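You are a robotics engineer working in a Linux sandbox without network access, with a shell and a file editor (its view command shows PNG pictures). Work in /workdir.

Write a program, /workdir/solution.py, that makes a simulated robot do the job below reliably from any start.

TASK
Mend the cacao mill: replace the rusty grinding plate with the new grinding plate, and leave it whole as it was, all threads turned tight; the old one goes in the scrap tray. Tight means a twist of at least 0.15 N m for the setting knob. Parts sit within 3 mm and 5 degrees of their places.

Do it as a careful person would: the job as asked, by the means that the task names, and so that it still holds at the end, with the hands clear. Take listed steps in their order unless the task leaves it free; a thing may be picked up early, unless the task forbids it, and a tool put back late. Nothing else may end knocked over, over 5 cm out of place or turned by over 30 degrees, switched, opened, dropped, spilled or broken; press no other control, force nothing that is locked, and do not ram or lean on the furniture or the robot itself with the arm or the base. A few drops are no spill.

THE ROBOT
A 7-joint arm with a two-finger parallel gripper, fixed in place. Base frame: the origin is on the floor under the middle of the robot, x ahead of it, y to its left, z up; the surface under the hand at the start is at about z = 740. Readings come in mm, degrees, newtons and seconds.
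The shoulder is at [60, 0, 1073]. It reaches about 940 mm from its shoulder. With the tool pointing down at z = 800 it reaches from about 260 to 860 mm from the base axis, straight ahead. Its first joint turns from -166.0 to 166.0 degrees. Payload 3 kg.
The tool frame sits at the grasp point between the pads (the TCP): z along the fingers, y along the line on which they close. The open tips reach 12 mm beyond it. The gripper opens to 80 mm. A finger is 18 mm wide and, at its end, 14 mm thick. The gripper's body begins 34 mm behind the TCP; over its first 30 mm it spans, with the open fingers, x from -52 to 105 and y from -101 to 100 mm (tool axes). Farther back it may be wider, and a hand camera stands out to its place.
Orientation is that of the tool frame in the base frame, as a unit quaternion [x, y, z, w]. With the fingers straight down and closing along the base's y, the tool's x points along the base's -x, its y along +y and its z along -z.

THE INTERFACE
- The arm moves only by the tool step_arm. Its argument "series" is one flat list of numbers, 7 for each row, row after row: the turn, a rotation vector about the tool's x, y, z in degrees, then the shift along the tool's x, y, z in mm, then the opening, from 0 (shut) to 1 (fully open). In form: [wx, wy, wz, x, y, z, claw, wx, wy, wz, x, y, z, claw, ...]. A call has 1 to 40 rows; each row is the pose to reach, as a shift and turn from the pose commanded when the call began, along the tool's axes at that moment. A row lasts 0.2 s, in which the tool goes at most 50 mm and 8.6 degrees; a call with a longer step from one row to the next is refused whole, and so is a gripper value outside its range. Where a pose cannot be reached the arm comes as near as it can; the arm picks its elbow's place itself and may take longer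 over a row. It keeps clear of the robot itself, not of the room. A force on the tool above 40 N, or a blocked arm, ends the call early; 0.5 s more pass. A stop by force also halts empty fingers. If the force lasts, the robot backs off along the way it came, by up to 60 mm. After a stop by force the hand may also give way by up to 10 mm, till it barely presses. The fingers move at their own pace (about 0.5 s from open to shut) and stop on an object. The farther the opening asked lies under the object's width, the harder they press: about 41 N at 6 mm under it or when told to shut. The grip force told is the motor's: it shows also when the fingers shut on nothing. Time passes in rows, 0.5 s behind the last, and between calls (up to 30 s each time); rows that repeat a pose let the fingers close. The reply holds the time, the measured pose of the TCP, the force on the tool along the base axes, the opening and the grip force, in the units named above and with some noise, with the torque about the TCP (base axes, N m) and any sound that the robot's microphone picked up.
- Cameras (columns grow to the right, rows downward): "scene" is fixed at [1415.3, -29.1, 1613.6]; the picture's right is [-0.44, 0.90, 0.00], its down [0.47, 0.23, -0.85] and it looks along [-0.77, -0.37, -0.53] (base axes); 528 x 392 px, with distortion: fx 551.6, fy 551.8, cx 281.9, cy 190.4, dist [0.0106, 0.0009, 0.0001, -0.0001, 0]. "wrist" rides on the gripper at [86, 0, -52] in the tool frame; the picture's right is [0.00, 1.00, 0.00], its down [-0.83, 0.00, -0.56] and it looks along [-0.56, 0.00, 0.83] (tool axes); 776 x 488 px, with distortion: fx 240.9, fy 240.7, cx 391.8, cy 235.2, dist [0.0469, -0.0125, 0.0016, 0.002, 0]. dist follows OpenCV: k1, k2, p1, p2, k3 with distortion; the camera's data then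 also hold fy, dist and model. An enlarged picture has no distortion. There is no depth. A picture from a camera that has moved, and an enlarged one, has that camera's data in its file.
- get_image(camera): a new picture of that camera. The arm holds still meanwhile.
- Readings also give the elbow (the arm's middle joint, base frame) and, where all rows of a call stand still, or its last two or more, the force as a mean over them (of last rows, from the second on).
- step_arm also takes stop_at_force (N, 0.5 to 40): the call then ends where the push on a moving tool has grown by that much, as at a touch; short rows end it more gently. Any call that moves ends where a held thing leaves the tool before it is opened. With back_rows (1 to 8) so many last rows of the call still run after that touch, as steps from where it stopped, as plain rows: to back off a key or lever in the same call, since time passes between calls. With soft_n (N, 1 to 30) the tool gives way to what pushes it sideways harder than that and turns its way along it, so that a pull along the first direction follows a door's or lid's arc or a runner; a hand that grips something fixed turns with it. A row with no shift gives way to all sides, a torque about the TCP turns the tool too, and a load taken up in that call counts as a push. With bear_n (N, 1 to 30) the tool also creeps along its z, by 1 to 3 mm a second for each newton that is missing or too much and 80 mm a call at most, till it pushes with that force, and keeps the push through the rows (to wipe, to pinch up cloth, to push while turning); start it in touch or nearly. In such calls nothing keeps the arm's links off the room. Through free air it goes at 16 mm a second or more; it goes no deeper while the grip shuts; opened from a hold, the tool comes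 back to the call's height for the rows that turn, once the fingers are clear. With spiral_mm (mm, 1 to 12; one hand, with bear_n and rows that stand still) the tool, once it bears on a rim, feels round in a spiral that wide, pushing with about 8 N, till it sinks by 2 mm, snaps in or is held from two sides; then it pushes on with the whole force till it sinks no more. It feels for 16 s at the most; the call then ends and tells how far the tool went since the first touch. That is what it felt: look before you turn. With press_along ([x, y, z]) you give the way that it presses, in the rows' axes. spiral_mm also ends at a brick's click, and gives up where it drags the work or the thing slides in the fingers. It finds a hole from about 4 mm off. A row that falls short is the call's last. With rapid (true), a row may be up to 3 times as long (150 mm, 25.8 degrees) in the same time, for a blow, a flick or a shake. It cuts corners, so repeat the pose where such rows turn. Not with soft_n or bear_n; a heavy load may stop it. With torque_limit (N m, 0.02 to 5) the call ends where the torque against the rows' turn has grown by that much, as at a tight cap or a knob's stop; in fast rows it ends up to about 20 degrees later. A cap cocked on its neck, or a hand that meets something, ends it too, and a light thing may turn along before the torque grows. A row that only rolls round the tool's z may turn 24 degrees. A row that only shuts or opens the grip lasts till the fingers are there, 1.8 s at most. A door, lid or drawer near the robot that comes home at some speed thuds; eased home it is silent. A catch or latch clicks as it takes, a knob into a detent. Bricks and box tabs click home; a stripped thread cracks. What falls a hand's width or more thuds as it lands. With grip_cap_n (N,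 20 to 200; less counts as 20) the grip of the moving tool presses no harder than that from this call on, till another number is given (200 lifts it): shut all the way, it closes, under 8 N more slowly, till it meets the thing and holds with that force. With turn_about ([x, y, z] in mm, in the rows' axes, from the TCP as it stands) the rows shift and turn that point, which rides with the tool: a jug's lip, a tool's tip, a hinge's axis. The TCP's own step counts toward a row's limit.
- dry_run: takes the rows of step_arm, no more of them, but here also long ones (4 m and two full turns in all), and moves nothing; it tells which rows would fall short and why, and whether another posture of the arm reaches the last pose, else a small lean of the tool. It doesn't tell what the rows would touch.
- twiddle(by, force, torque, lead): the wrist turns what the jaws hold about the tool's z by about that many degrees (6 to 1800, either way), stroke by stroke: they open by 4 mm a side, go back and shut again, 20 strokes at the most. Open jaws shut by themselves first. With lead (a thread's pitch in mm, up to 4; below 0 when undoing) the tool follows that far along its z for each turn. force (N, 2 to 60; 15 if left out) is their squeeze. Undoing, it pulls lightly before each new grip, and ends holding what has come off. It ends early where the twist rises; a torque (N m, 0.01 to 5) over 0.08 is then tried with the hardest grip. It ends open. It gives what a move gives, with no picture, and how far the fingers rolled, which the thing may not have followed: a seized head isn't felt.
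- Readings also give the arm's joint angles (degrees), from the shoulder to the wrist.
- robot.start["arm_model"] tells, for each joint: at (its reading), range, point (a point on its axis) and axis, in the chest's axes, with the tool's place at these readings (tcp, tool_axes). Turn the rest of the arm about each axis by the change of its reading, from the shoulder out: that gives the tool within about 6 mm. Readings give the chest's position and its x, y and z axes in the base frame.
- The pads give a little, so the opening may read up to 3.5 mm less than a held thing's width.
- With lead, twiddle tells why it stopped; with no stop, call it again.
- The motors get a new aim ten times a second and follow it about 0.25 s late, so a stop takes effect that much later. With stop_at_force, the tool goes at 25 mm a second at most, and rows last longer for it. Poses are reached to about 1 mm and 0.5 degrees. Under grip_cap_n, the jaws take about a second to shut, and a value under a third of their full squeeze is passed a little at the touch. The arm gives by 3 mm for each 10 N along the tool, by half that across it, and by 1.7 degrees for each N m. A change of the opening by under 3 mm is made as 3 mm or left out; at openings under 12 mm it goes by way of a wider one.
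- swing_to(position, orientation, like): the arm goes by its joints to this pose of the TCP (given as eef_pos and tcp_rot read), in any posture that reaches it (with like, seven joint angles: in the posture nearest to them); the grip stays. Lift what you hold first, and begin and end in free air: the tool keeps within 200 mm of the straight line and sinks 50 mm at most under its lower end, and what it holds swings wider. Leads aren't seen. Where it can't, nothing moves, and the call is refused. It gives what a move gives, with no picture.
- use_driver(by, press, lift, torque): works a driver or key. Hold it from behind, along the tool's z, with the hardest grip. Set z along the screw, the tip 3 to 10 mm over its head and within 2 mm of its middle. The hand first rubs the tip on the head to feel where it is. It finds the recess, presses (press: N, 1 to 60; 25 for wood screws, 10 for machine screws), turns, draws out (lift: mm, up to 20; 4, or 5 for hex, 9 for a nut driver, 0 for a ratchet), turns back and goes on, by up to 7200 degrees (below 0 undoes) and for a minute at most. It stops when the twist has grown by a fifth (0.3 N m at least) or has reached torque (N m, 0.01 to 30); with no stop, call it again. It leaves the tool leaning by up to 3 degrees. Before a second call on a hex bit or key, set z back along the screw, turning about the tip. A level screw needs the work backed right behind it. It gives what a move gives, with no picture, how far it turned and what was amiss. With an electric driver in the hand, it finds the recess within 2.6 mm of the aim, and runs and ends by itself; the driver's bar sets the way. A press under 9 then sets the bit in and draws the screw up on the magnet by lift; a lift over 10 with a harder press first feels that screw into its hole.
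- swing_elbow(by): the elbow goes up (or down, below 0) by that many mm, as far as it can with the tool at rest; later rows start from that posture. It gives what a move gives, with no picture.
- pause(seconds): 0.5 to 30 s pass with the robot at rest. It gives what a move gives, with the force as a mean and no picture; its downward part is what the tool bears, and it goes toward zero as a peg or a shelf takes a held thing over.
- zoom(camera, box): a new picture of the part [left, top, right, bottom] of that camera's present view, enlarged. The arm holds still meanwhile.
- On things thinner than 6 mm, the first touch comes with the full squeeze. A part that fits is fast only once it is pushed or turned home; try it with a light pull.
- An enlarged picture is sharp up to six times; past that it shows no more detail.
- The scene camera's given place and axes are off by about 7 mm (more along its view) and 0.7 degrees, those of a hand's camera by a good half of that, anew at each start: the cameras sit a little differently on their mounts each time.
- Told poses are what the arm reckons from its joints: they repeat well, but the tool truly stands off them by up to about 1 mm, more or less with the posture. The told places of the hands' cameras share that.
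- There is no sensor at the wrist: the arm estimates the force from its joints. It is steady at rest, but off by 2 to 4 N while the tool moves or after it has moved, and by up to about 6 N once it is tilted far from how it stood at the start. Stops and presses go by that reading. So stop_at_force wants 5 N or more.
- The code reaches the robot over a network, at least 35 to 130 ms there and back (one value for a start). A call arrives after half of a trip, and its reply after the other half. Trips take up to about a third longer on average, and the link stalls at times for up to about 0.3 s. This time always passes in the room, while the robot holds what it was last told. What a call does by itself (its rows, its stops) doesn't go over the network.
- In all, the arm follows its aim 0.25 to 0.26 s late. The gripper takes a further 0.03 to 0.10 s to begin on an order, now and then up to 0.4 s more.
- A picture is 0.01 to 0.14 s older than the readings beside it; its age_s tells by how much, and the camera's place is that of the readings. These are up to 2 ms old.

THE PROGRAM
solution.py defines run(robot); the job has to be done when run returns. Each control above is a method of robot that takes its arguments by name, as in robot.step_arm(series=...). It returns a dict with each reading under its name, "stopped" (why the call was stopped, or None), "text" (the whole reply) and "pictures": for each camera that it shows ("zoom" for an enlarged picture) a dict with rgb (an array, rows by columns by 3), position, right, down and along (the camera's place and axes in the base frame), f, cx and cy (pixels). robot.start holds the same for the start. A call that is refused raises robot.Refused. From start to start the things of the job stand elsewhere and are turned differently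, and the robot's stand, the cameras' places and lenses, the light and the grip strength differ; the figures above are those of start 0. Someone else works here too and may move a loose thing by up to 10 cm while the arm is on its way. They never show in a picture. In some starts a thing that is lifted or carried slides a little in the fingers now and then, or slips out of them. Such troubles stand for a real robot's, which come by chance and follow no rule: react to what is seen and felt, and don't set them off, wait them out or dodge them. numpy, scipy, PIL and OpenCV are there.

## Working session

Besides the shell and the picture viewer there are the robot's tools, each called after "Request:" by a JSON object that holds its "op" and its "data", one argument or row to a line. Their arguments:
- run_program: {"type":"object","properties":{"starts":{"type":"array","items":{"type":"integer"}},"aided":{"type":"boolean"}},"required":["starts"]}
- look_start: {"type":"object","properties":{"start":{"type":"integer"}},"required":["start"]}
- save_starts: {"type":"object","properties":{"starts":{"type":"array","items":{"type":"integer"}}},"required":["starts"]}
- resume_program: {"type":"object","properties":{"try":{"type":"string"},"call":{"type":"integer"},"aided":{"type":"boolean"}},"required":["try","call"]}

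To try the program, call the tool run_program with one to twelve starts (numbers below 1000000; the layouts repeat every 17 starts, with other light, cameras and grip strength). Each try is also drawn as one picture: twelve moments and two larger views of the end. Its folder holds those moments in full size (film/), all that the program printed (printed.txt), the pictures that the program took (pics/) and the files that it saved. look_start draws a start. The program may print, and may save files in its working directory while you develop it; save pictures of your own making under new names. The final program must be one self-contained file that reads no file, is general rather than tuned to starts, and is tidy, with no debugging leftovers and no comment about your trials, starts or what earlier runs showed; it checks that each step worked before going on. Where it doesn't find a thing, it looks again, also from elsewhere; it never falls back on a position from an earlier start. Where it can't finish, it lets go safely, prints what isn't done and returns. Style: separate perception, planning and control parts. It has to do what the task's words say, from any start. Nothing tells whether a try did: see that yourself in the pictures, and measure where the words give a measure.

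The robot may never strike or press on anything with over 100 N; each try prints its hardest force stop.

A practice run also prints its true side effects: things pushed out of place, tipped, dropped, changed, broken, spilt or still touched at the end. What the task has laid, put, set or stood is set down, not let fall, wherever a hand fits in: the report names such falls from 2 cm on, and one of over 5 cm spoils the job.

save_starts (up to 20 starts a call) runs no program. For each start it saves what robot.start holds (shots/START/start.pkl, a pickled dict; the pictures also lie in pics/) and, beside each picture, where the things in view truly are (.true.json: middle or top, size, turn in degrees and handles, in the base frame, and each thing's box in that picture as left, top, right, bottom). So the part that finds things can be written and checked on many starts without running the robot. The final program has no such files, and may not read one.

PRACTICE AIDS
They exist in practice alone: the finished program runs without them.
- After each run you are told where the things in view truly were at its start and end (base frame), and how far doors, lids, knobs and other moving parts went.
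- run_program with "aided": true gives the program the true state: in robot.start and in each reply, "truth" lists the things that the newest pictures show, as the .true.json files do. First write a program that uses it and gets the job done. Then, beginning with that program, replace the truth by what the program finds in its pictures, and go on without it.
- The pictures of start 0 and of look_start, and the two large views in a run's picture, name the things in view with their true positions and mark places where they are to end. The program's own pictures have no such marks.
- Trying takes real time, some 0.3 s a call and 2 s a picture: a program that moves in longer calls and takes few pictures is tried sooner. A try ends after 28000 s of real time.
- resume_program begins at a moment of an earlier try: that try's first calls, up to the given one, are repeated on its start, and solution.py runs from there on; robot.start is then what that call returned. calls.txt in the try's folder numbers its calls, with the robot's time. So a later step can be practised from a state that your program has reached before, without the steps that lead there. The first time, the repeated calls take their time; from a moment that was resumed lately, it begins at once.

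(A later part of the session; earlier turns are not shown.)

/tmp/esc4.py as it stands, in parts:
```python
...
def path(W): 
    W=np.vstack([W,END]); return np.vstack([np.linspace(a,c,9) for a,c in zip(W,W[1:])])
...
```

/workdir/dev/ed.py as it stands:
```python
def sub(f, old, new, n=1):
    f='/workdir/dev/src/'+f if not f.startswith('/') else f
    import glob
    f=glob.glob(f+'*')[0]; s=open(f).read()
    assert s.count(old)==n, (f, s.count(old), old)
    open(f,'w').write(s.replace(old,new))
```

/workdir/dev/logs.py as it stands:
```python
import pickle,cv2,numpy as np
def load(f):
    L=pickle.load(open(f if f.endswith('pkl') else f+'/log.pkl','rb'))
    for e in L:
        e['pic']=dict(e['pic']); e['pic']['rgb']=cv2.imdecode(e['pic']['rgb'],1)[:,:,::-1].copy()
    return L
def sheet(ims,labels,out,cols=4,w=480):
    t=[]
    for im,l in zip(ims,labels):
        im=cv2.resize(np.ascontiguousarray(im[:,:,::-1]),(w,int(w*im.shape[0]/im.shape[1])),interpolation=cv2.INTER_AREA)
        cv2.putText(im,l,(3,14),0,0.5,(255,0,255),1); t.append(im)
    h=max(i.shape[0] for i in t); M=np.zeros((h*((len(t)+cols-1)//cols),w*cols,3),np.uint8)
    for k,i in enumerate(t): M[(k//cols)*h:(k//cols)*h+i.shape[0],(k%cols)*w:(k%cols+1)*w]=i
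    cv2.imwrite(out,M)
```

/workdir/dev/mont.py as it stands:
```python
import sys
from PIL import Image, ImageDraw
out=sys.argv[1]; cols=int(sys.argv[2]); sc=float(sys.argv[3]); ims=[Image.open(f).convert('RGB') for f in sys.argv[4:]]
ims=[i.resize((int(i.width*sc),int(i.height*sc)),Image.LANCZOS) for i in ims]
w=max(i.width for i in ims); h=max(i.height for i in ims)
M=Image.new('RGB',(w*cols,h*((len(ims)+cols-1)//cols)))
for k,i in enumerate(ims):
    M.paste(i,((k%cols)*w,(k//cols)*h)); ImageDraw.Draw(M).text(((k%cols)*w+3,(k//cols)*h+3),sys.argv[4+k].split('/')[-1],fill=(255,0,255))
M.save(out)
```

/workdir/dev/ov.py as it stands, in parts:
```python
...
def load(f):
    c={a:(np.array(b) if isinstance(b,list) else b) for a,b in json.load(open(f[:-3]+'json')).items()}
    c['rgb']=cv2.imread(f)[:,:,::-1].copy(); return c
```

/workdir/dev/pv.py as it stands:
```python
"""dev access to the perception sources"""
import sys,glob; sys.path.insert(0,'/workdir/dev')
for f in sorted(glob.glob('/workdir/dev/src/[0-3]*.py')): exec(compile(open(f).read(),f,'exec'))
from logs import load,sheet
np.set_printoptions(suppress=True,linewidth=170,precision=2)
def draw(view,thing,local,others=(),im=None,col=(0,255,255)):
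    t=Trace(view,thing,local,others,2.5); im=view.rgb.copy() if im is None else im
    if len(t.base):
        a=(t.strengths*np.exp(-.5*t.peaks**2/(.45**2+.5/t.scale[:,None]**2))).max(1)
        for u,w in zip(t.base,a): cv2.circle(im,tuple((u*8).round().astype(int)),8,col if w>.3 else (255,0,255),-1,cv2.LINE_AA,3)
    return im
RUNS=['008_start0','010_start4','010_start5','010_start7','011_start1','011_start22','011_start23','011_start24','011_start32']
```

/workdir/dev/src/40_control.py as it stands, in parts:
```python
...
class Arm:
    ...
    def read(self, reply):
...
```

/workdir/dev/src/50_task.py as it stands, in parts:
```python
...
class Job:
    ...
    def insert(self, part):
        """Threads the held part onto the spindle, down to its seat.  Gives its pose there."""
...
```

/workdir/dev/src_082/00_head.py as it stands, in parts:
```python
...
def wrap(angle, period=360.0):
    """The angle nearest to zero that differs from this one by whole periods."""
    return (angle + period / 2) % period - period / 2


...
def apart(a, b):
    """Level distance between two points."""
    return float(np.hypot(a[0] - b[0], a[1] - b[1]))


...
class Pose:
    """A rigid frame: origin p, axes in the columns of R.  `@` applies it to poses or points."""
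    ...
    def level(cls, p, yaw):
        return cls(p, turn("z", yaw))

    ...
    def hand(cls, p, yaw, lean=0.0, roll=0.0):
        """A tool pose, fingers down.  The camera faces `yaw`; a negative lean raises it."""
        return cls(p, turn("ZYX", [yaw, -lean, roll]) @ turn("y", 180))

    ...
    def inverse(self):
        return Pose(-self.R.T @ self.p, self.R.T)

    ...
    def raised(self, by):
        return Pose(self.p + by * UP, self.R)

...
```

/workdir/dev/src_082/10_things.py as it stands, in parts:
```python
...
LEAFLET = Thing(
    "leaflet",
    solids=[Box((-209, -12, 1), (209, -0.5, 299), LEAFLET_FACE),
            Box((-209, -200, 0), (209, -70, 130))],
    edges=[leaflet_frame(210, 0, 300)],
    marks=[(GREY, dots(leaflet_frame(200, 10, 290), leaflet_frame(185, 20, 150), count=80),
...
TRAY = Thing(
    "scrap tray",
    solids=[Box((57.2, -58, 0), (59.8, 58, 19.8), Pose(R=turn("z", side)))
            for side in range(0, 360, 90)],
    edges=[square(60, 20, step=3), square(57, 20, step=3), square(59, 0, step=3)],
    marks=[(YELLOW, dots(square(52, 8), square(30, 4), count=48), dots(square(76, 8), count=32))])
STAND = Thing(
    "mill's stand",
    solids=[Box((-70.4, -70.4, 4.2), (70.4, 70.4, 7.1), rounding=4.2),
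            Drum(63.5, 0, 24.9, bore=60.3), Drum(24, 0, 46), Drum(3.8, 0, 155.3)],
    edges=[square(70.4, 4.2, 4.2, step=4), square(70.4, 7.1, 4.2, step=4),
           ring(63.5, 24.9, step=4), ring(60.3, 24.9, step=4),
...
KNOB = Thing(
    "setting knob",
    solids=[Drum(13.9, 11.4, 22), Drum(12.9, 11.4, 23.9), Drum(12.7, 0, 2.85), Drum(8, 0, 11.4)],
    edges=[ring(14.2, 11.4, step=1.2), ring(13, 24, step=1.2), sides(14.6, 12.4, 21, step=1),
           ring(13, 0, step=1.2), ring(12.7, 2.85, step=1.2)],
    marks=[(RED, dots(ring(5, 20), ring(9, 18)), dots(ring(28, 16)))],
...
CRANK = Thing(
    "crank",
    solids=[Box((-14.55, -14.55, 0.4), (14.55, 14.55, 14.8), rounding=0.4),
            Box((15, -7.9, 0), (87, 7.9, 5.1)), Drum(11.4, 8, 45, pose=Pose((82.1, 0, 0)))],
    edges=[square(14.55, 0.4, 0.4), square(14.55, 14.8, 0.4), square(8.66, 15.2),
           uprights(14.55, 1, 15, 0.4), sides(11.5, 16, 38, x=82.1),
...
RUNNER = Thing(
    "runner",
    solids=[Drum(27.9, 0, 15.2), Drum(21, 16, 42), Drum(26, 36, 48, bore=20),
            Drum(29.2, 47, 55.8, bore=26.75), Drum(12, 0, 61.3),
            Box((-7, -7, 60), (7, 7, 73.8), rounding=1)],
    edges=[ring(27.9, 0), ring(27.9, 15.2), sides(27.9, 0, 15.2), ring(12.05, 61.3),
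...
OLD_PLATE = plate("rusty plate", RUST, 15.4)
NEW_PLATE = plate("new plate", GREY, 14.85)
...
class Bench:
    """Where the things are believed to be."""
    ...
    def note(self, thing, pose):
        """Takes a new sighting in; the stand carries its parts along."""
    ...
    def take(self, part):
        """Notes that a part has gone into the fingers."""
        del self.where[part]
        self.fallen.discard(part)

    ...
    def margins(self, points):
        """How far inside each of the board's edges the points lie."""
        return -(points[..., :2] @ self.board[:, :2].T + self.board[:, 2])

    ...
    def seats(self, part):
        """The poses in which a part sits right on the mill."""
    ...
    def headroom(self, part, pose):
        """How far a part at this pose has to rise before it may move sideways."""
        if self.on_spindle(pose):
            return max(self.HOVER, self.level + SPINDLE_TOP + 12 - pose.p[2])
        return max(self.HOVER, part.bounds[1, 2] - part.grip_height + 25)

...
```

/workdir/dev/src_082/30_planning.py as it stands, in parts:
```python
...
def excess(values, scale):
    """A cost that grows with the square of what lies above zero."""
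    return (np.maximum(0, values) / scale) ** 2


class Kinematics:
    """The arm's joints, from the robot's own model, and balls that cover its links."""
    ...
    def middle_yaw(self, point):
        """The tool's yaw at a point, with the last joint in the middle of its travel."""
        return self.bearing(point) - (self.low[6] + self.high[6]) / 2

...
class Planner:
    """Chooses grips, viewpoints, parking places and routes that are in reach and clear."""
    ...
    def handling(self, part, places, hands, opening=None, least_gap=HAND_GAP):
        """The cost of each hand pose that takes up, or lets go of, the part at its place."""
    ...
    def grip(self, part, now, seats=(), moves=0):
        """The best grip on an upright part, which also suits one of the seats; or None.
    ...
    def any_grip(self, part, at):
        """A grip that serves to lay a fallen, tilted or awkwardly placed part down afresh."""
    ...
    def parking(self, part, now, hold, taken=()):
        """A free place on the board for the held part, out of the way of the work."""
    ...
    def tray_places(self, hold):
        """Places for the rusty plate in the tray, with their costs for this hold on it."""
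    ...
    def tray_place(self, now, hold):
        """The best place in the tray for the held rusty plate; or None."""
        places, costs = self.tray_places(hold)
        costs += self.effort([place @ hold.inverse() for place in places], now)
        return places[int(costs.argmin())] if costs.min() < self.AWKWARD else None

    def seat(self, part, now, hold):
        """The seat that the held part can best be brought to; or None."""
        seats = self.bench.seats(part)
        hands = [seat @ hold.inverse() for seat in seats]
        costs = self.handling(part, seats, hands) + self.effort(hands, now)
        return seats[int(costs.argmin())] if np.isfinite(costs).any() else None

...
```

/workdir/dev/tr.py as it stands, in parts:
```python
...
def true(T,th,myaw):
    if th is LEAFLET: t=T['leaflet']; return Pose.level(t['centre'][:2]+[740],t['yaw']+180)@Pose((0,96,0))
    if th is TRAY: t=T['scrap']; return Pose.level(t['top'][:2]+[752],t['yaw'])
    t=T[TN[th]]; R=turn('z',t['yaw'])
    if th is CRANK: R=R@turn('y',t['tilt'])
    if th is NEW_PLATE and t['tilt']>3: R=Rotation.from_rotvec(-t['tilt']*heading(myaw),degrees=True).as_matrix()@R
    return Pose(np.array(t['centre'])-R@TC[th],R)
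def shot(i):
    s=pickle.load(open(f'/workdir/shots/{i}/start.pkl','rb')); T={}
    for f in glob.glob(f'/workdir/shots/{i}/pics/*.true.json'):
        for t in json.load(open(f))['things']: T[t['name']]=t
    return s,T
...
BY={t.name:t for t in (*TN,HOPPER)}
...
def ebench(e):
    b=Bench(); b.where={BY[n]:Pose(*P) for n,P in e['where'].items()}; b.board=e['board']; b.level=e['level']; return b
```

```bash
cd /workdir; cat > /tmp/kp.py <<'E'
import sys; sys.path.insert(0,'/workdir/dev')
from tr import *
from multiprocessing import Pool
import os
BY[LEAFLET.name]=LEAFLET
np.set_printoptions(suppress=True,precision=0,linewidth=200)
def one(d):
    lay=int(d.split('start')[1])%17
    st,rec=pickle.load(open(d+'/rec.pkl','rb')); L=pickle.load(open(d+'/log.pkl','rb')); K=Kinematics(st); out='%2d'%lay; parked={}
    for part in (KNOB,CRANK,RUNNER):
        e=[e for e in L if e['held'] and e['held'][0]==part.name][0]; b=ebench(e); 
        for k in (KNOB,CRANK): 
            if k in parked: b.where[k]=parked[k]
        pl=Planner(K,b)
        if part is KNOB:
            S=b.where[STAND]; k=np.argmax(b.board[:,:2]@(S.p-b.where[LEAFLET].p)[:2]); n=b.board[k]
            loc=lambda p: '(%4d,%4d)'%(np.cross(np.r_[n[:2],0],p-S.p)[2],-(p[:2]@n[:2]+n[2]))
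            out+=' mill %s r%d plate %s tray %s board %s'%(loc(S.p),apart(S.p,K.shoulder),loc(b.where[NEW_PLATE].p),loc(b.where[TRAY].p),np.sort(b.margins(S.p)))
        now=Pose(e['p'],e['R']); hold=Pose(*e['held'][1:])
        p=pl.parking(part,now,hold); parked[part]=p
        out+=' | %s %s r%d'%(part.name[-6:],loc(p.p),apart(p.p,K.shoulder))
    return out
D={}
for d in sorted(glob.glob('/workdir/runs/05[4-9]*')+glob.glob('/workdir/runs/06*')+glob.glob('/workdir/runs/07*')):
    if os.path.exists(d+'/rec.pkl') and 'Done: find' in open(d+'/printed.txt').read() and 'Done: take off the runner' in open(d+'/printed.txt').read(): D[int(d.split('start')[1])%17]=d
for o in Pool(4).imap(one,[D[k] for k in sorted(D)]): print(o,flush=True)
E
python /tmp/kp.py
```

```text
 0 mill (   0, 203) r717 plate ( 135, 293) tray ( 280, 164) board [120. 204. 396. 400.] | g knob (-119,  63) r740 | crank ( 100,  64) r551 | runner ( -39,  63) r669
 1 mill (   0, 204) r727 plate (  90, 346) tray ( 281, 164) board [124. 204. 396. 400.] | g knob ( 218, 287) r714 | crank (-239, 200) r736 | runner (-320, 259) r699
 2 mill (   0, 200) r692 plate ( 136, 148) tray ( 279, 159) board [120. 200. 396. 396.] | g knob (-155, 186) r660 | crank (-282, 200) r687 | runner (-155,  73) r547
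 3 mill (   0, 203) r744 plate ( 145, 209) tray ( 279, 164) board [124. 204. 392. 400.] | g knob ( -98,  48) r760 | crank (  84,  62) r598 | runner (   0,  62) r674
 5 mill (   0, 208) r798 plate ( 162, 337) tray ( 279, 167) board [124. 208. 396. 400.] | g knob (  39,  47) r682 | crank ( 139, 107) r626 | runner ( -60,  48) r773
 6 mill (   0, 207) r758 plate ( 250, 291) tray ( 279, 167) board [120. 208. 396. 400.] | g knob (-155, 250) r767 | crank ( 141, 264) r684 | runner (-240, 278) r782
 7 mill (   0, 424) r732 plate ( 132, 657) tray ( 226, 593) board [122. 124. 138. 204. 206. 258. 270. 297. 372. 400. 424.] | g knob (-100, 124) r697 | crank ( -60, 244) r694 | runner (-160, 204) r775
 8 mill (   0, 204) r657 plate ( 209, 304) tray ( 279, 164) board [120. 204. 396. 400.] | g knob (-155, 133) r715 | crank ( -85,  62) r615 | runner (-240,  77) r751
10 mill (   0, 203) r724 plate ( 130, 138) tray ( 164, 252) board [124. 204. 396. 400.] | g knob (-160, 144) r757 | crank (-100,  64) r657 | runner (-240,  84) r765
11 mill (   0, 204) r795 plate ( 235, 304) tray ( 280, 164) board [124. 204. 396. 400.] | g knob ( 119,  63) r618 | crank ( 139, 143) r648 | runner (  39,  63) r687
14 mill (   0, 204) r704 plate ( 121, 334) tray ( 279, 163) board [124. 204. 396. 400.] | g knob (-141,  62) r758 | crank (  85,  62) r554 | runner ( -56,  62) r680
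15 mill (   0, 207) r796 plate ( 134, 227) tray ( 279, 168) board [124. 208. 396. 400.] | g knob ( 119,  67) r618 | crank ( -40,  68) r759 | runner ( 199,  47) r540
16 mill (   0, 203) r774 plate ( 153, 292) tray ( 279, 164) board [124. 204. 396. 400.] | g knob ( -70,  48) r754 | crank (  85,  62) r624 | runner (   0,  62) r697
```

```bash
cd /workdir; cat dev/mockall.sh; cat dev/mock.py; cat dev/ed.py; nproc
```

```text
cd /workdir; (python dev/mock.py 0 1 2 3 4 5 6 7 8 > /tmp/m1.txt &  python dev/mock.py 9 10 11 12 13 14 15 16 > /tmp/m2.txt; wait); cat /tmp/m1.txt /tmp/m2.txt | grep -E "===|^cost|^park cost|^tray cost|\.Trouble|took|RELAY|Error" | tr '\n' ' ' | sed 's/===/\n===/g; s/park cost/P/g; s/cost/c/g; s/  */ /g; s/ 0\.\]/]/g'
"""Kinematic stand-in for the robot, with truth, for planning tests."""
import sys,json,glob,pickle,time,numpy as np
from scipy.spatial.transform import Rotation
sys.path.insert(0,'/workdir')
import solution as S
class Mock:
    class Refused(Exception): pass
    def __init__(s,i):
        s.start=pickle.load(open(f'/workdir/shots/{i}/start.pkl','rb')); T={}
        for f in glob.glob(f'/workdir/shots/{i}/pics/*.true.json'):
            for t in json.load(open(f))['things']: T[t['name']]=t
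        m=T['mill runner']
        if 'leaflet' not in T: T['leaflet']=dict(name='leaflet',centre=list(S.Pose.level(m['centre'],m['yaw'])@[40,325,22]),yaw=m['yaw'],tilt=0)
        s.T=T; s.start['truth']=list(T.values()); s.kin=S.Kinematics(s.start); s.pose=s.kin.tool; s.t=0; s.o=80; s.held=None
    def rep(s,stopped=None):
        q,ok=s.kin.solve([s.pose])
        if s.held:
            t=s.T[s.held]; P=s.pose@s.hold; t['centre']=list(P.p); t['yaw']=P.yaw; t['tilt']=0 if P.tilt<8 else P.tilt
        return {'t':s.t,'eef_pos':s.pose.p,'tcp_rot':Rotation.from_matrix(s.pose.R).as_quat(),'joint angles':q[0],'ft_force':[0,0,0],'opening':round(s.o),'stopped':stopped,'text':'','truth':[dict(t) for t in s.T.values()],'finger_force':0,'wrist_torque':0}
    def step_arm(s,series,**k):
        r=np.array(series).reshape(-1,7); assert len(r)<=40 and (r[:,6]<=1).all()
        Ps=[S.Pose()]+[S.Pose(x[3:6],Rotation.from_rotvec(x[:3],degrees=True).as_matrix()) for x in r]
        for a,b in zip(Ps,Ps[1:]): assert np.linalg.norm(a.p-b.p)<50 and a.angle_to(b)<8.6
        s.pose=s.pose@Ps[-1]; s.t+=.2*len(r)+.5; s.o=r[-1,6]*80
        if 'stop_at_force' in k and s.held: s.pose=s.pose.raised(4.5)
        if s.o==0 and not s.held:
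            n=[n for n in ('setting knob','mill crank','mill runner','rusty grinding plate','grinding plate') if np.linalg.norm(s.top(n)-s.pose.p)<9][0]
            th=[k for k,v in S.TN.items() if v==n][0]; t=s.T[n]; s.held=n; s.w=th.width; R=S.turn('z',t['yaw'])
            if t['tilt']>8: R=Rotation.from_rotvec(-t['tilt']*S.heading(s.T['mill runner']['yaw'] if not hasattr(s,'my') else s.my),degrees=True).as_matrix()@R
            s.hold=s.pose.inverse()@S.Pose(t['centre'],R)
        if not hasattr(s,'my'): s.my=s.T['mill runner']['yaw']
        if s.o>0: s.held=None
        if s.held: s.o=s.w
        return s.rep()
    def top(s,n):
        th=[k for k,v in S.TN.items() if v==n][0]; t=s.T[n]
        return np.array(t['centre'])+S.turn('z',t['yaw'])@(np.array([0,0,th.grip_height])-S.TC[th])
    def twiddle(s,**k): return s.rep('done')
    def get_image(s,**k): return dict(s.rep(),pictures={'wrist':{'rgb':np.zeros((4,4,3),np.uint8)},'zoom':{'rgb':np.zeros((4,4,3),np.uint8)}})
    zoom=get_image
if __name__=='__main__':
    import os; os.chdir('/tmp')
    for i in map(int,sys.argv[1:]):
        print('=== start',i); t=time.time(); S.run(Mock(i)); print('took',round(time.time()-t))
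def sub(f, old, new, n=1):
    f='/workdir/dev/src/'+f if not f.startswith('/') else f
    import glob
    f=glob.glob(f+'*')[0]; s=open(f).read()
    assert s.count(old)==n, (f, s.count(old), old)
    open(f,'w').write(s.replace(old,new))
2
```

```bash
cd /workdir; cat > dev/plansim.py <<'E'
"""for each layout: where the parts are parked, and what the later grips cost"""
import sys; sys.path.insert(0,'/workdir/dev')
from tr import *
import pv, os
from multiprocessing import Pool
BY[LEAFLET.name]=LEAFLET
np.set_printoptions(suppress=True,precision=0,linewidth=200)
CACHE='/workdir/dev/layouts.pkl'
def gather():
    D={}
    for d in sorted(glob.glob('/workdir/runs/0[4-8]*'),reverse=True):
        lay=int(d.split('start')[1])%17
        if lay in D or not os.path.exists(d+'/rec.pkl'): continue
        if 'Done: find' not in open(d+'/printed.txt').read(): continue
        L=pickle.load(open(d+'/log.pkl','rb')); es=[e for e in L if e['held'] and e['held'][0]==KNOB.name]
        if not es or len(es[0]['board'])!=4: continue
        st,_=pickle.load(open(d+'/rec.pkl','rb')); st.pop('pictures'); e=dict(es[0]); e.pop('pic'); D[lay]=(d,st,e)
    pickle.dump(D,open(CACHE,'wb'))
if not os.path.exists(CACHE): gather()
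D=pickle.load(open(CACHE,'rb'))
def one(lay):
    d,st,e=D[lay]; K=Kinematics(st); b=ebench(e); pl=Planner(K,b); S=b.where[STAND]
    b.crank_turn=wrap(b.where[CRANK].yaw-S.yaw)
    n=b.board[np.argmax(b.board[:,:2]@(S.p-b.where[LEAFLET].p)[:2])]
    loc=lambda p: '(%4d,%3d)'%(np.cross(np.r_[n[:2],0],p-S.p)[2],-(p[:2]@n[:2]+n[2]))
    out='%2d r%d plate %s'%(lay,apart(S.p,K.shoulder),loc(b.where[NEW_PLATE].p))
    now=Pose(e['p'],e['R']); hold=Pose(*e['held'][1:])
    def cost(part,at,hand): return pl.handling(part,[at],[hand])[0]
    try:
        for part in (KNOB,CRANK,RUNNER):
            if part is not KNOB:
                at=b.where[part]; g=pl.grip(part,now); hold=g.inverse()@at; b.take(part); now=g.raised(b.headroom(part,at))
            p=pl.parking(part,now,hold); b.note(part,p); now=p@hold.inverse()
            out+=' | %s %s r%d c%.1f'%(part.name[-4:],loc(p.p),apart(p.p,K.shoulder),cost(part,p,now))
        at=b.where[OLD_PLATE]; g=pl.grip(OLD_PLATE,now); out+=' || old %.1f'%cost(OLD_PLATE,at,g); hold=g.inverse()@at; b.take(OLD_PLATE)
        out+=' tray %.1f'%pl.tray_places(hold)[1].min(); p=pl.tray_place(g,hold); b.note(OLD_PLATE,p); now=p@hold.inverse()
        for part in (NEW_PLATE,RUNNER,CRANK,KNOB):
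            at=b.where[part]; g=pl.grip(part,now,b.seats(part)); k=0
            while g is None and k<3:
                g=pl.any_grip(part,at); hold=g.inverse()@at; b.take(part); at=pl.parking(part,g,hold); b.note(part,at); k+=1; out+=' RELAY'
                g=pl.grip(part,now,b.seats(part),k)
            c=cost(part,at,g); hold=g.inverse()@at; b.take(part); s=pl.seat(part,g,hold); now=s@hold.inverse()
            out+=' %s %.1f/%.1f'%(part.name[-4:],c,cost(part,s,now)); b.note(part,s)
    except Exception as t: out+=' !!! %r'%t
    return out
if __name__=='__main__':
    for o in Pool(2).imap(one,[int(a) for a in sys.argv[1:]] or sorted(D)): print(o,flush=True)
E
time python dev/plansim.py | tee /tmp/base.txt
```

```text
 0 r717 plate ( 135,293) | knob (-119, 63) r740 c1.1 | rank ( 100, 64) r551 c0.9 | nner ( -39, 63) r669 c0.5 || old 0.7 tray 5.2 late 1.1/0.6 nner 0.5/0.5 rank 0.9/0.5 knob 0.5/0.5
 1 r727 plate (  90,346) | knob ( 218,287) r714 c2.0 | rank (-239,200) r736 c0.5 | nner (-320,259) r699 c0.5 || old 0.7 tray inf !!! AttributeError("'NoneType' object has no attribute 'p'")
 2 r692 plate ( 136,148) | knob (-155,186) r660 c0.5 | rank (-282,200) r687 c0.5 | nner (-155, 73) r547 c0.5 || old 0.6 tray 5.5 late 1.8/0.7 nner 0.5/0.5 rank 0.5/0.5 knob 0.5/0.5
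 3 r744 plate ( 145,209) | knob ( -98, 48) r760 c2.7 | rank (  84, 62) r598 c0.8 | nner (   0, 62) r674 c0.7 || old 0.7 tray 5.3 late 1.5/0.7 nner 0.5/0.5 rank 0.8/0.5 knob 0.5/0.5
 5 r798 plate ( 162,337) | knob (  39, 47) r682 c1.8 | rank ( 139, 87) r615 c0.6 | nner ( -60, 48) r773 c0.5 || old 0.7 tray 5.2 RELAY late 1.8/1.0 nner 0.5/0.6 rank 0.6/1.9 knob 0.5/2.5
 6 r758 plate ( 250,291) | knob (-155,250) r767 c0.5 | rank ( 141,264) r684 c0.9 | nner (-240,278) r782 c0.7 || old 0.7 tray 6.0 late 2.1/0.7 nner 0.7/0.5 rank 0.9/0.5 knob 0.5/0.5
 8 r657 plate ( 209,304) | knob (-155,133) r715 c0.5 | rank ( -85, 62) r615 c0.8 | nner (-240, 77) r751 c0.8 || old 0.6 tray 5.2 late 0.6/0.7 nner 0.8/0.5 rank 0.8/0.5 knob 0.5/0.5
10 r724 plate ( 130,138) | knob (-160,144) r757 c0.5 | rank (-100, 64) r657 c0.6 | nner (-240, 84) r765 c0.5 || old 0.7 tray 5.1 late 2.3/0.9 nner 0.5/0.5 rank 0.6/0.5 knob 0.5/0.5
11 r795 plate ( 235,304) | knob ( 119, 63) r618 c1.2 | rank ( 139,143) r648 c0.9 | nner (  39, 63) r687 c0.5 || old 0.7 tray 5.2 late 1.4/0.7 nner 0.5/0.6 rank 0.9/1.6 knob 0.5/1.9
14 r705 plate ( 121,336) | knob (-141, 62) r759 c2.4 | rank (  84, 62) r556 c0.8 | nner ( -56, 62) r681 c0.5 || old 0.7 tray 4.8 RELAY late 1.2/0.7 nner 0.5/0.5 rank 1.0/0.5 knob 0.5/0.5
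15 r796 plate ( 134,225) | knob ( 120, 66) r618 c1.1 | rank ( -59, 45) r769 c0.7 | nner ( 200, 47) r540 c1.7 || old 0.7 tray 5.3 late 1.7/0.7 nner 0.9/0.8 rank 0.6/1.7 knob 0.5/2.1
16 r774 plate ( 153,292) | knob ( -70, 48) r754 c1.5 | rank (  85, 62) r624 c0.8 | nner (   0, 62) r697 c0.7 || old 0.8 tray 5.2 late 1.7/0.8 nner 0.5/0.8 rank 0.8/0.6 knob 0.5/0.6
real	0m11.738s
user	0m19.831s
sys	0m0.778s
```

```bash
cd /workdir; for d in runs/06[3-9]* runs/07* runs/08*; do n=${d##*start}; if grep -q Setback $d/printed.txt; then echo "$d L$((n%17)): $(grep Setback $d/printed.txt | cut -c10-70 | uniq -c | tr -s ' ' | tr '\n' ';')"; fi; done; python - <<'E'
import pickle
D=pickle.load(open('/workdir/dev/layouts.pkl','rb')); print({k:v[0][-14:] for k,v in D.items()})
E
for d in runs/0[5-8]*; do n=${d##*start}; l=$((n%17)); case $l in 4|7|9|12|13) [ -f $d/log.pkl ] && echo -n "$d L$l  ";; esac; done
```

```text
runs/063_start511 L1:  1 the rusty plate needs a new grip to reach the tray;
runs/063_start515 L5:  1 the setting knob slipped out of the fingers;
runs/063_start518 L8:  1 the setting knob slipped out of the fingers;
runs/063_start519 L9:  1 the rusty plate slipped out of the fingers;
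runs/063_start520 L10:  1 the setting knob slipped out of the fingers; 1 the runner slipped out of the fingers; 1 the new plate slipped out of the fingers;
runs/064_start600 L5:  1 the new plate slipped out of the fingers;
runs/064_start608 L13:  1 the setting knob slipped out of the fingers;
runs/065_start613 L1:  1 the setting knob slipped out of the fingers; 1 the rusty plate slipped out of the fingers; 1 the rusty plate needs a new grip to reach the tray; 1 no clear way to take the setting knob;
runs/065_start614 L2:  1 the rusty plate slipped out of the fingers;
runs/066_start613 L1:  1 the rusty plate needs a new grip to reach the tray;
runs/067_start600 L5:  8 no clear way to centre the hopper;
runs/067_start606 L11:  1 the crank needs a new grip;
runs/067_start613 L1:  1 the rusty plate slipped out of the fingers; 1 the rusty plate needs a new grip to reach the tray; 1 the runner slipped out of the fingers;
runs/068_start600 L5:  8 no clear way to centre the hopper;
runs/068_start613 L1:  1 the rusty plate needs a new grip to reach the tray;
runs/069_start600 L5:  1 the rusty plate slipped out of the fingers; 2 the new plate slipped out of the fingers;
runs/069_start611 L16:  1 the crank slipped out of the fingers; 1 the new plate slipped out of the fingers; 2 the crank slipped out of the fingers;
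runs/069_start614 L2:  1 the crank slipped out of the fingers;
runs/070_start617 L5:  1 the runner slipped out of the fingers; 2 the new plate slipped out of the fingers;
runs/070_start618 L6:  2 the runner slipped out of the fingers;
runs/070_start619 L7:  1 the new plate could not be taken;
runs/070_start624 L12:  8 no clear route;
runs/073_start1763 L12:  3 the arm did not get through (it fell short); 1 no clear route; 3 the arm did not get through (it fell short); 1 no clear route;
runs/073_start1793 L8:  3 the arm did not get through (it fell short); 1 no clear route; 3 the arm did not get through (it fell short); 1 no clear route;
runs/073_start1933 L12:  3 the arm did not get through (it fell short); 1 no clear route; 2 the arm did not get through (it fell short); 1 no clear route; 1 the arm did not get through (it fell short);
runs/073_start624 L12:  3 the arm did not get through (it fell short); 1 no clear route; 2 the arm did not get through (it fell short); 1 no clear route; 1 the arm did not get through (it fell short);
runs/082_start624 L12:  2 the setting knob slipped out of the fingers;
runs/082_start630 L1:  1 the rusty plate needs a new grip to reach the tray;
runs/082_start636 L7:  1 the new plate slipped out of the fingers;
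runs/084_start643 L14:  1 the setting knob slipped out of the fingers; 5 no free place for the setting knob; 1 the setting knob needs a new grip;
runs/084_start644 L15:  1 the setting knob slipped out of the fingers; 7 no clear way to take the setting knob;
runs/084_start647 L1:  1 the rusty plate needs a new grip to reach the tray;
runs/084_start648 L2:  1 the rusty plate slipped out of the fingers;
runs/085_start643 L14:  1 the new plate slipped out of the fingers;
{15: 's/085_start644', 14: 's/085_start643', 2: 's/069_start614', 16: 's/069_start611', 5: 's/069_start600', 1: 's/068_start613', 8: 's/068_start603', 3: 's/067_start615', 11: 's/067_start606', 0: 's/066_start612', 6: 's/063_start516', 10: 's/062_start435'}
runs/051_start115 L13  runs/052_start213 L9  runs/052_start400 L9  runs/052_start403 L12  runs/053_start115 L13  runs/054_start415 L7  runs/057_start115 L13  runs/058_start115 L13  runs/059_start115 L13  runs/060_start115 L13  runs/062_start437 L12  
```

```bash
cd /workdir; ls shots | sort -n | tr '\n' ' '; python - <<'E'
import sys; sys.path.insert(0,'/workdir/dev')
from tr import *
D=pickle.load(open('/workdir/dev/layouts.pkl','rb'))
BY[LEAFLET.name]=LEAFLET
for i in range(17):
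    s,T=shot(i); print(i,sorted(T)[:14], T.get('grinding plate',{}).get('centre'),T.get('grinding plate',{}).get('tilt'))
    if i in D:
        b=ebench(D[i][2]); print('   ',b.where[STAND].p,b.where[STAND].yaw,T['mill runner']['centre'],T['mill runner']['yaw'],(Pose.level(b.where[STAND].p,T['mill runner']['yaw']).inverse()@b.where[LEAFLET].p), b.where[LEAFLET].yaw-T['mill runner']['yaw'])
E
```

```text
0 1 2 3 4 5 6 7 8 9 10 11 12 13 14 15 16 110 115 213 218 300 301 302 303 304 305 306 307 308 309 310 311 312 313 314 315 316 320 321 322 323 324 325 326 327 328 329 330 331 332 333 334 335 336 337 338 339 340 341 342 343 344 345 346 347 348 349 350 351 352 353 354 355 356 357 358 359 624 1708 1712 1725 1729 1742 1746 1759 1763 1776 1780 1793 1797 1810 1814 1827 1831 1844 1848 1861 1865 1878 1882 1895 1899 1912 1916 1929 1933 1950 1967 1984 2001 2018 2035 2052 2069 2086 2103 2120 2137 0 ['copper hopper', 'folded teal t-shirt', 'folded white t-shirt', 'grinding plate', 'mill crank', 'mill runner', 'rusty grinding plate', 'scrap', 'scrap tray', 'setting knob'] [469.0, -557.0, 760.0] 0
    [ 604.86 -466.31  752.26] -0.13795160716415839 [605.0, -467.0, 851.0] -180.0 [ 49.24 277.92 -11.99] 179.53537362365415
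1 ['copper hopper', 'grinding plate', 'leaflet', 'mill crank', 'mill runner', 'rusty grinding plate', 'scrap', 'setting knob'] [638.0, 185.0, 755.0] 15
    [781.37  93.56 752.66] -0.7876732578717865 [783.0, 95.0, 851.0] 90.0 [121.04 216.93 -11.55] -179.70636139492342
2 ['copper hopper', 'grinding plate', 'mill crank', 'mill runner', 'rusty grinding plate', 'scrap', 'setting knob'] [706.0, 236.0, 760.0] 0
    [646.62 368.16 752.67] 45.11284997552476 [645.0, 369.0, 851.0] -45.0 [ 35.93 188.05  -9.42] 187.1959892323487
3 ['copper hopper', 'folded teal t-shirt', 'folded white t-shirt', 'grinding plate', 'mill crank', 'mill runner', 'rusty grinding plate', 'scrap', 'setting knob'] [693.0, 25.0, 760.0] 0
    [793.28 131.96 752.81] 44.98044178335689 [793.0, 133.0, 851.0] -135.0 [ 93.41 151.5  -11.29] 178.3905638214963
4 ['copper hopper', 'grinding plate', 'mill crank', 'mill runner', 'rusty grinding plate', 'scrap', 'setting knob'] [668.0, 47.0, 760.0] 0
5 ['copper hopper', 'grinding plate', 'mill crank', 'mill runner', 'rusty grinding plate', 'scrap', 'scrap tray', 'setting knob'] [650.0, 492.0, 758.0] 21
    [516.93 654.56 752.4 ] 0.13982860273740663 [517.0, 655.0, 851.0] -90.0 [ 47.99 226.85 -10.28] 186.73879494249093
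6 ['copper hopper', 'grinding plate', 'leaflet', 'mill crank', 'mill runner', 'rusty grinding plate', 'scrap', 'setting knob'] [462.0, 527.0, 760.0] 0
    [699.   408.97 751.87] 44.9581520540698 [699.0, 409.0, 851.0] 135.0 [-15.93 245.43 -10.99] -171.9069307891691
7 ['copper hopper', 'grinding plate', 'mill crank', 'mill runner', 'rusty grinding plate', 'scrap', 'setting knob'] [737.0, 449.0, 760.0] 0
8 ['copper hopper', 'folded teal t-shirt', 'folded white t-shirt', 'grinding plate', 'mill crank', 'mill runner', 'rusty grinding plate', 'scrap', 'scrap tray', 'setting knob'] [370.0, 575.0, 760.0] 0
    [147.43 651.59 751.48] 45.24056802461232 [150.0, 652.0, 851.0] -45.0 [-31.3  222.24  -9.7 ] 188.2634869186053
9 ['copper hopper', 'folded teal t-shirt', 'folded white t-shirt', 'grinding plate', 'mill crank', 'mill runner', 'rusty grinding plate', 'scrap', 'setting knob'] [687.0, -93.0, 760.0] 0
10 ['copper hopper', 'grinding plate', 'mill crank', 'mill runner', 'rusty grinding plate', 'scrap', 'setting knob'] [650.0, 174.0, 760.0] 0
    [716.75 305.99 752.47] 0.14178755650324035 [717.0, 305.0, 851.0] -90.0 [ 49.57 246.97 -10.49] 187.69479588086966
11 ['copper hopper', 'folded teal t-shirt', 'folded white t-shirt', 'grinding plate', 'mill crank', 'mill runner', 'rusty grinding plate', 'scrap', 'setting knob', 'yellow t-shirt'] [469.0, -568.0, 760.0] 0
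    [ 705.08 -466.24  751.84] 0.10169335658896766 [705.0, -467.0, 851.0] -180.0 [-15.8  221.17 -11.5 ] 168.40453135491174
12 ['copper hopper', 'grinding plate', 'mill crank', 'mill runner', 'rusty grinding plate', 'scrap', 'scrap tray', 'setting knob'] [136.0, 629.0, 760.0] 0
13 ['copper hopper', 'grinding plate', 'mill crank', 'mill runner', 'rusty grinding plate', 'scrap', 'setting knob'] [438.0, -428.0, 760.0] 0
14 ['copper hopper', 'grinding plate', 'mill crank', 'mill runner', 'rusty grinding plate', 'scrap', 'setting knob'] [766.0, -83.0, 757.0] 21
    [758.51  98.14 752.7 ] 45.104519006561404 [758.0, 98.0, 851.0] -135.0 [115.84 195.7  -11.04] 184.1714446243966
15 ['copper hopper', 'grinding plate', 'mill crank', 'mill runner', 'rusty grinding plate', 'scrap', 'setting knob'] [570.0, -486.0, 760.0] 0
    [ 704.7  -467.85  751.91] -0.04158747832747312 [705.0, -467.0, 851.0] 180.0 [ 46.85 181.01  -9.93] -184.93624972971074
16 ['copper hopper', 'grinding plate', 'mill crank', 'mill runner', 'rusty grinding plate', 'scrap', 'setting knob'] [783.0, -74.0, 760.0] 0
    [828.48  98.13 752.13] 44.869887088141844 [829.0, 98.0, 851.0] -135.0 [101.14 196.82  -8.71] 191.6697352582305
```

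```bash
cd /workdir; python - <<'E'
import sys; sys.path.insert(0,'/workdir/dev')
from tr import *
D=pickle.load(open('/workdir/dev/layouts.pkl','rb'))
BY[LEAFLET.name]=LEAFLET
for i in (4,7,9,12,13):
    s,T=shot(i); s.pop('pictures'); m=T['mill runner']; S=Pose.level(m['centre'][:2]+[752],m['yaw'])
    b=Bench(); b.note(STAND,S); b.crank_turn=0
    for p in (OLD_PLATE,RUNNER,CRANK,KNOB): b.note(p,b.seats(p)[0])
    b.note(TRAY,true(T,TRAY,0)); b.note(NEW_PLATE,true(T,NEW_PLATE,0)); b.note(LEAFLET,S@Pose.level((50,210,-11),180))
    b.board=ConvexHull((S@[(x,y,0) for x in (-398,398) for y in (-204,122)])[:,:2]).equations
    K=Kinematics(s); at=b.where.pop(KNOB); hand=Pose.hand(at@(0,0,21),K.middle_yaw(at.p)+60); hold=hand.inverse()@at; hand=hand.raised(45)
    D[i]=('truth',s,dict(where={t.name:(P.p,P.R) for t,P in b.where.items()},board=b.board,level=752,p=hand.p,R=hand.R,held=(KNOB.name,hold.p,hold.R)))
pickle.dump(D,open('/workdir/dev/layouts.pkl','wb'))
E
python - <<'E'
s=open('/workdir/dev/plansim.py').read()
s=s.replace("p=pl.tray_place(g,hold); b.note","p=pl.tray_place(g,hold) or Pose(b.where[TRAY].p); b.note")
open('/workdir/dev/plansim.py','w').write(s)
E
python dev/plansim.py > /tmp/base.txt; cat /tmp/base.txt
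python - <<'E'
import sys; sys.path.insert(0,'/workdir/dev')
from ed import sub
sub('30','''        costs = excess(70 - gap, 25) + excess(50 - edge, 20) + excess(reach - 765, 14)
''','''        costs = excess(70 - gap, 25) + excess(50 - edge, 20) + excess(reach - 765, 14)
        if part is KNOB:    # it rolls if it is dropped
            costs += excess(125 - edge, 30)
''')
E
echo; python dev/plansim.py
```

```text
 0 r717 plate ( 135,293) | knob (-119, 63) r740 c1.1 | rank ( 100, 64) r551 c0.9 | nner ( -39, 63) r669 c0.5 || old 0.7 tray 5.2 late 1.1/0.6 nner 0.5/0.5 rank 0.9/0.5 knob 0.5/0.5
 1 r727 plate (  90,346) | knob ( 218,287) r714 c2.0 | rank (-239,200) r736 c0.5 | nner (-320,259) r699 c0.5 || old 0.7 tray inf RELAY RELAY late 6.9/0.7 nner 0.5/0.5 rank 0.5/0.5 knob 0.5/0.5
 2 r692 plate ( 136,148) | knob (-155,186) r660 c0.5 | rank (-282,200) r687 c0.5 | nner (-155, 73) r547 c0.5 || old 0.6 tray 5.5 late 1.8/0.7 nner 0.5/0.5 rank 0.5/0.5 knob 0.5/0.5
 3 r744 plate ( 145,209) | knob ( -98, 48) r760 c2.7 | rank (  84, 62) r598 c0.8 | nner (   0, 62) r674 c0.7 || old 0.7 tray 5.3 late 1.5/0.7 nner 0.5/0.5 rank 0.8/0.5 knob 0.5/0.5
 4 r744 plate ( 149,176) | knob ( -84, 62) r752 c0.7 | rank ( 113, 62) r573 c0.6 | nner ( 325,161) r477 c0.8 || old 0.7 tray 5.9 late 1.8/0.7 nner 0.8/0.5 rank 0.6/0.5 knob 0.5/0.5
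 5 r798 plate ( 162,337) | knob (  39, 47) r682 c1.8 | rank ( 139, 87) r615 c0.6 | nner ( -60, 48) r773 c0.5 || old 0.7 tray 5.2 RELAY late 1.8/1.0 nner 0.5/0.6 rank 0.6/1.9 knob 0.5/2.5
 6 r758 plate ( 250,291) | knob (-155,250) r767 c0.5 | rank ( 141,264) r684 c0.9 | nner (-240,278) r782 c0.7 || old 0.7 tray 6.0 late 2.1/0.7 nner 0.7/0.5 rank 0.9/0.5 knob 0.5/0.5
 7 r730 plate ( 258,276) | knob (-169,175) r745 c0.5 | rank (-212, 76) r672 c0.6 | nner (-311,119) r758 c0.5 || old 0.7 tray 5.3 RELAY late 1.1/0.8 nner 0.5/0.5 rank 0.6/0.5 knob 0.5/0.5
 8 r657 plate ( 209,304) | knob (-155,133) r715 c0.5 | rank ( -85, 62) r615 c0.8 | nner (-240, 77) r751 c0.8 || old 0.6 tray 5.2 late 0.6/0.7 nner 0.8/0.5 rank 0.8/0.5 knob 0.5/0.5
 9 r744 plate ( 234,288) | knob ( 113, 62) r573 c0.5 | rank ( -84, 62) r752 c0.8 | nner ( 141,147) r597 c0.5 || old 0.7 tray 5.3 late 0.8/0.7 nner 0.5/0.5 rank 0.8/0.5 knob 0.6/0.5
10 r724 plate ( 130,138) | knob (-160,144) r757 c0.5 | rank (-100, 64) r657 c0.6 | nner (-240, 84) r765 c0.5 || old 0.7 tray 5.1 late 2.3/0.9 nner 0.5/0.5 rank 0.6/0.5 knob 0.5/0.5
11 r795 plate ( 235,304) | knob ( 119, 63) r618 c1.2 | rank ( 139,143) r648 c0.9 | nner (  39, 63) r687 c0.5 || old 0.7 tray 5.2 late 1.4/0.7 nner 0.5/0.6 rank 0.9/1.6 knob 0.5/1.9
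12 r724 plate ( 156,228) | knob ( 113, 62) r547 c0.7 | rank ( -56, 62) r690 c2.0 | nner (-141, 90) r778 c2.1 || old 0.7 tray 5.2 late 2.1/0.7 nner 2.1/0.5 rank 2.0/0.5 knob 0.8/0.5
13 r718 plate ( 167,164) | knob (-120, 64) r741 c0.5 | rank (  59, 63) r585 c1.0 | nner ( 320,183) r500 c0.6 || old 0.7 tray 5.3 late 1.9/0.8 nner 0.6/0.5 rank 1.0/0.5 knob 0.5/0.5
14 r705 plate ( 121,336) | knob (-141, 62) r759 c2.4 | rank (  84, 62) r556 c0.8 | nner ( -56, 62) r681 c0.5 || old 0.7 tray 4.8 RELAY late 1.2/0.7 nner 0.5/0.5 rank 1.0/0.5 knob 0.5/0.5
15 r796 plate ( 134,225) | knob ( 120, 66) r618 c1.1 | rank ( -59, 45) r769 c0.7 | nner ( 200, 47) r540 c1.7 || old 0.7 tray 5.3 late 1.7/0.7 nner 0.9/0.8 rank 0.6/1.7 knob 0.5/2.1
16 r774 plate ( 153,292) | knob ( -70, 48) r754 c1.5 | rank (  85, 62) r624 c0.8 | nner (   0, 62) r697 c0.7 || old 0.8 tray 5.2 late 1.7/0.8 nner 0.5/0.8 rank 0.8/0.6 knob 0.5/0.6

 0 r717 plate ( 135,293) | knob (-139,103) r776 c1.5 | rank ( 100, 64) r551 c0.9 | nner ( -59, 63) r687 c0.5 || old 0.7 tray 5.2 late 1.1/0.6 nner 0.5/0.5 rank 0.9/0.5 knob 0.7/0.5
 1 r727 plate (  90,346) | knob ( 179,206) r771 c8.0 | rank (-239,200) r736 c0.5 | nner (-320,259) r699 c0.5 || old 0.7 tray inf RELAY late 3.5/0.8 nner 0.5/0.5 rank 0.5/0.5 knob 2.7/0.5
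 2 r692 plate ( 136,148) | knob (-155,186) r660 c0.5 | rank (-282,200) r687 c0.5 | nner (-155, 73) r547 c0.5 || old 0.6 tray 5.5 late 1.8/0.7 nner 0.5/0.5 rank 0.5/0.5 knob 0.5/0.5
 3 r744 plate ( 145,209) | knob ( -98, 76) r770 c3.5 | rank (  84, 62) r598 c0.8 | nner ( -14, 48) r681 c0.5 || old 0.7 tray 5.3 late 1.5/0.7 nner 0.5/0.5 rank 0.8/0.5 knob 0.6/0.5
 4 r744 plate ( 149,176) | knob ( 268,189) r534 c0.9 | rank ( 113, 62) r573 c0.6 | nner ( 311, 90) r432 c1.7 || old 0.7 tray 5.9 late 1.8/0.7 nner 0.7/0.6 rank 0.6/0.5 knob 0.9/0.5
 5 r798 plate ( 162,337) | knob ( 139,107) r626 c3.5 | rank ( -40, 48) r755 c0.7 | nner ( 139,187) r675 c0.5 || old 0.7 tray 5.2 RELAY late 1.1/0.7 nner 0.5/0.6 rank 0.7/1.9 knob 0.5/2.5
 6 r758 plate ( 250,291) | knob (-141,236) r774 c0.7 | rank ( 141,264) r684 c0.9 | nner (-212,278) r767 c0.5 || old 0.7 tray 6.0 late 2.1/0.7 nner 0.5/0.5 rank 0.9/0.5 knob 0.6/0.5
 7 r730 plate ( 258,276) | knob (-169,175) r745 c0.5 | rank (-212, 76) r672 c0.6 | nner (-311,119) r758 c0.5 || old 0.7 tray 5.3 RELAY late 1.1/0.8 nner 0.5/0.5 rank 0.6/0.5 knob 0.5/0.5
 8 r657 plate ( 209,304) | knob (-169,148) r735 c0.5 | rank (-113, 63) r638 c0.5 | nner (-240, 77) r751 c0.8 || old 0.6 tray 5.2 late 0.6/0.7 nner 0.8/0.5 rank 0.5/0.5 knob 0.5/0.5
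 9 r744 plate ( 234,288) | knob ( 141,119) r580 c1.6 | rank ( -84, 62) r752 c0.8 | nner (  84, 62) r598 c0.5 || old 0.7 tray 5.3 late 0.8/0.7 nner 0.5/0.5 rank 0.8/0.5 knob 1.1/0.5
10 r724 plate ( 130,138) | knob (-160,144) r757 c0.5 | rank (-100, 64) r657 c0.6 | nner (-240, 84) r765 c0.5 || old 0.7 tray 5.1 late 2.3/0.9 nner 0.5/0.5 rank 0.6/0.5 knob 0.5/0.5
11 r795 plate ( 235,304) | knob ( 139,103) r623 c1.8 | rank ( -40, 44) r750 c0.7 | nner ( 139,183) r673 c0.5 || old 0.7 tray 5.2 late 1.4/0.7 nner 0.5/0.6 rank 0.7/1.6 knob 0.5/1.9
12 r724 plate ( 156,228) | knob ( 141, 90) r543 c0.8 | rank ( -56, 62) r690 c2.0 | nner (-141, 90) r778 c2.1 || old 0.7 tray 5.2 late 2.1/0.7 nner 2.1/0.5 rank 2.0/0.5 knob 0.8/0.5
13 r718 plate ( 167,164) | knob ( 280,203) r537 c0.9 | rank (-120, 64) r741 c0.5 | nner ( 320,103) r430 c1.8 || old 0.7 tray 5.3 late 1.1/0.7 nner 0.6/0.5 rank 0.5/0.5 knob 0.9/0.5
14 r705 plate ( 121,336) | knob (-127,105) r763 c3.1 | rank (  84, 62) r556 c0.8 | nner ( -56, 62) r681 c0.5 || old 0.7 tray 4.8 RELAY late 1.2/0.7 nner 0.5/0.5 rank 1.0/0.5 knob 0.5/0.5
15 r796 plate ( 134,225) | knob ( 140,106) r624 c1.8 | rank ( -39, 45) r750 c0.7 | nner ( 180, 47) r557 c1.4 || old 0.7 tray 5.3 late 1.7/0.7 nner 0.7/0.8 rank 0.7/1.7 knob 0.5/2.1
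16 r774 plate ( 153,292) | knob ( 127,105) r613 c3.8 | rank ( -56, 62) r747 c0.9 | nner ( 184, 48) r534 c0.5 || old 0.7 tray 4.8 late 1.7/0.8 nner 0.5/0.8 rank 0.9/0.6 knob 0.6/0.6
```

```bash
cd /workdir; cp dev/src_082/30_planning.py dev/src/30_planning.py; P=runs/084_start644/pics; ls $P | grep png | awk -F_ '$1>=136' | tr '\n' ' '; python dev/mont.py /tmp/m2.png 5 0.4 $(ls $P/*.png | awk -F'pics/' '{split($2,a,"_"); if (a[1]>=136) print $0}' | tail -30)
```

```text
136_wrist.png 137_zoom.png 138_zoom.png 139_zoom.png 140_zoom.png 141_zoom.png 142_zoom.png 144_zoom.png 145_zoom.png 149_wrist.png 150_zoom.png 151_zoom.png 152_zoom.png 153_zoom.png 154_zoom.png 155_zoom.png 156_zoom.png 157_zoom.png 160_wrist.png 161_zoom.png 162_zoom.png 163_zoom.png 164_zoom.png 165_zoom.png 166_zoom.png 167_zoom.png 169_zoom.png 173_wrist.png 174_zoom.png 175_zoom.png 176_zoom.png 177_zoom.png 178_zoom.png 179_zoom.png 181_zoom.png 183_wrist.png 184_zoom.png 185_zoom.png 186_zoom.png 187_zoom.png 188_zoom.png 189_zoom.png 191_zoom.png 192_zoom.png 195_wrist.png 196_zoom.png 197_zoom.png 198_zoom.png 199_zoom.png 200_zoom.png 201_zoom.png 203_zoom.png 204_zoom.png 209_wrist.png 210_zoom.png 211_zoom.png 212_zoom.png 213_zoom.png 214_zoom.png 215_zoom.png 216_zoom.png 217_zoom.png 221_wrist.png 222_zoom.png 223_zoom.png 224_zoom.png 225_zoom.png 226_zoom.png 228_zoom.png 230_wrist.png 231_zoom.png 232_zoom.png 233_zoom.png 234_zoom.png 235_zoom.png 236_zoom.png 237_zoom.png 238_zoom.png 242_wrist.png 243_zoom.png 244_zoom.png 245_zoom.png 246_zoom.png 247_zoom.png 248_zoom.png 249_zoom.png 250_zoom.png 255_wrist.png 256_zoom.png 257_zoom.png 258_zoom.png 259_zoom.png 260_zoom.png 263_wrist.png 264_zoom.png 265_zoom.png 266_zoom.png 267_zoom.png 268_zoom.png 269_zoom.png 273_wrist.png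 274_zoom.png 275_zoom.png 276_zoom.png 277_zoom.png 278_zoom.png 281_wrist.png 282_zoom.png 283_zoom.png 284_zoom.png 285_zoom.png 286_zoom.png 287_zoom.png 290_wrist.png 291_zoom.png 292_zoom.png 293_zoom.png 294_zoom.png 295_zoom.png 298_wrist.png 299_zoom.png 300_zoom.png 301_zoom.png 302_zoom.png 303_zoom.png 307_wrist.png 308_zoom.png 309_zoom.png 310_zoom.png 311_zoom.png 312_zoom.png 
```

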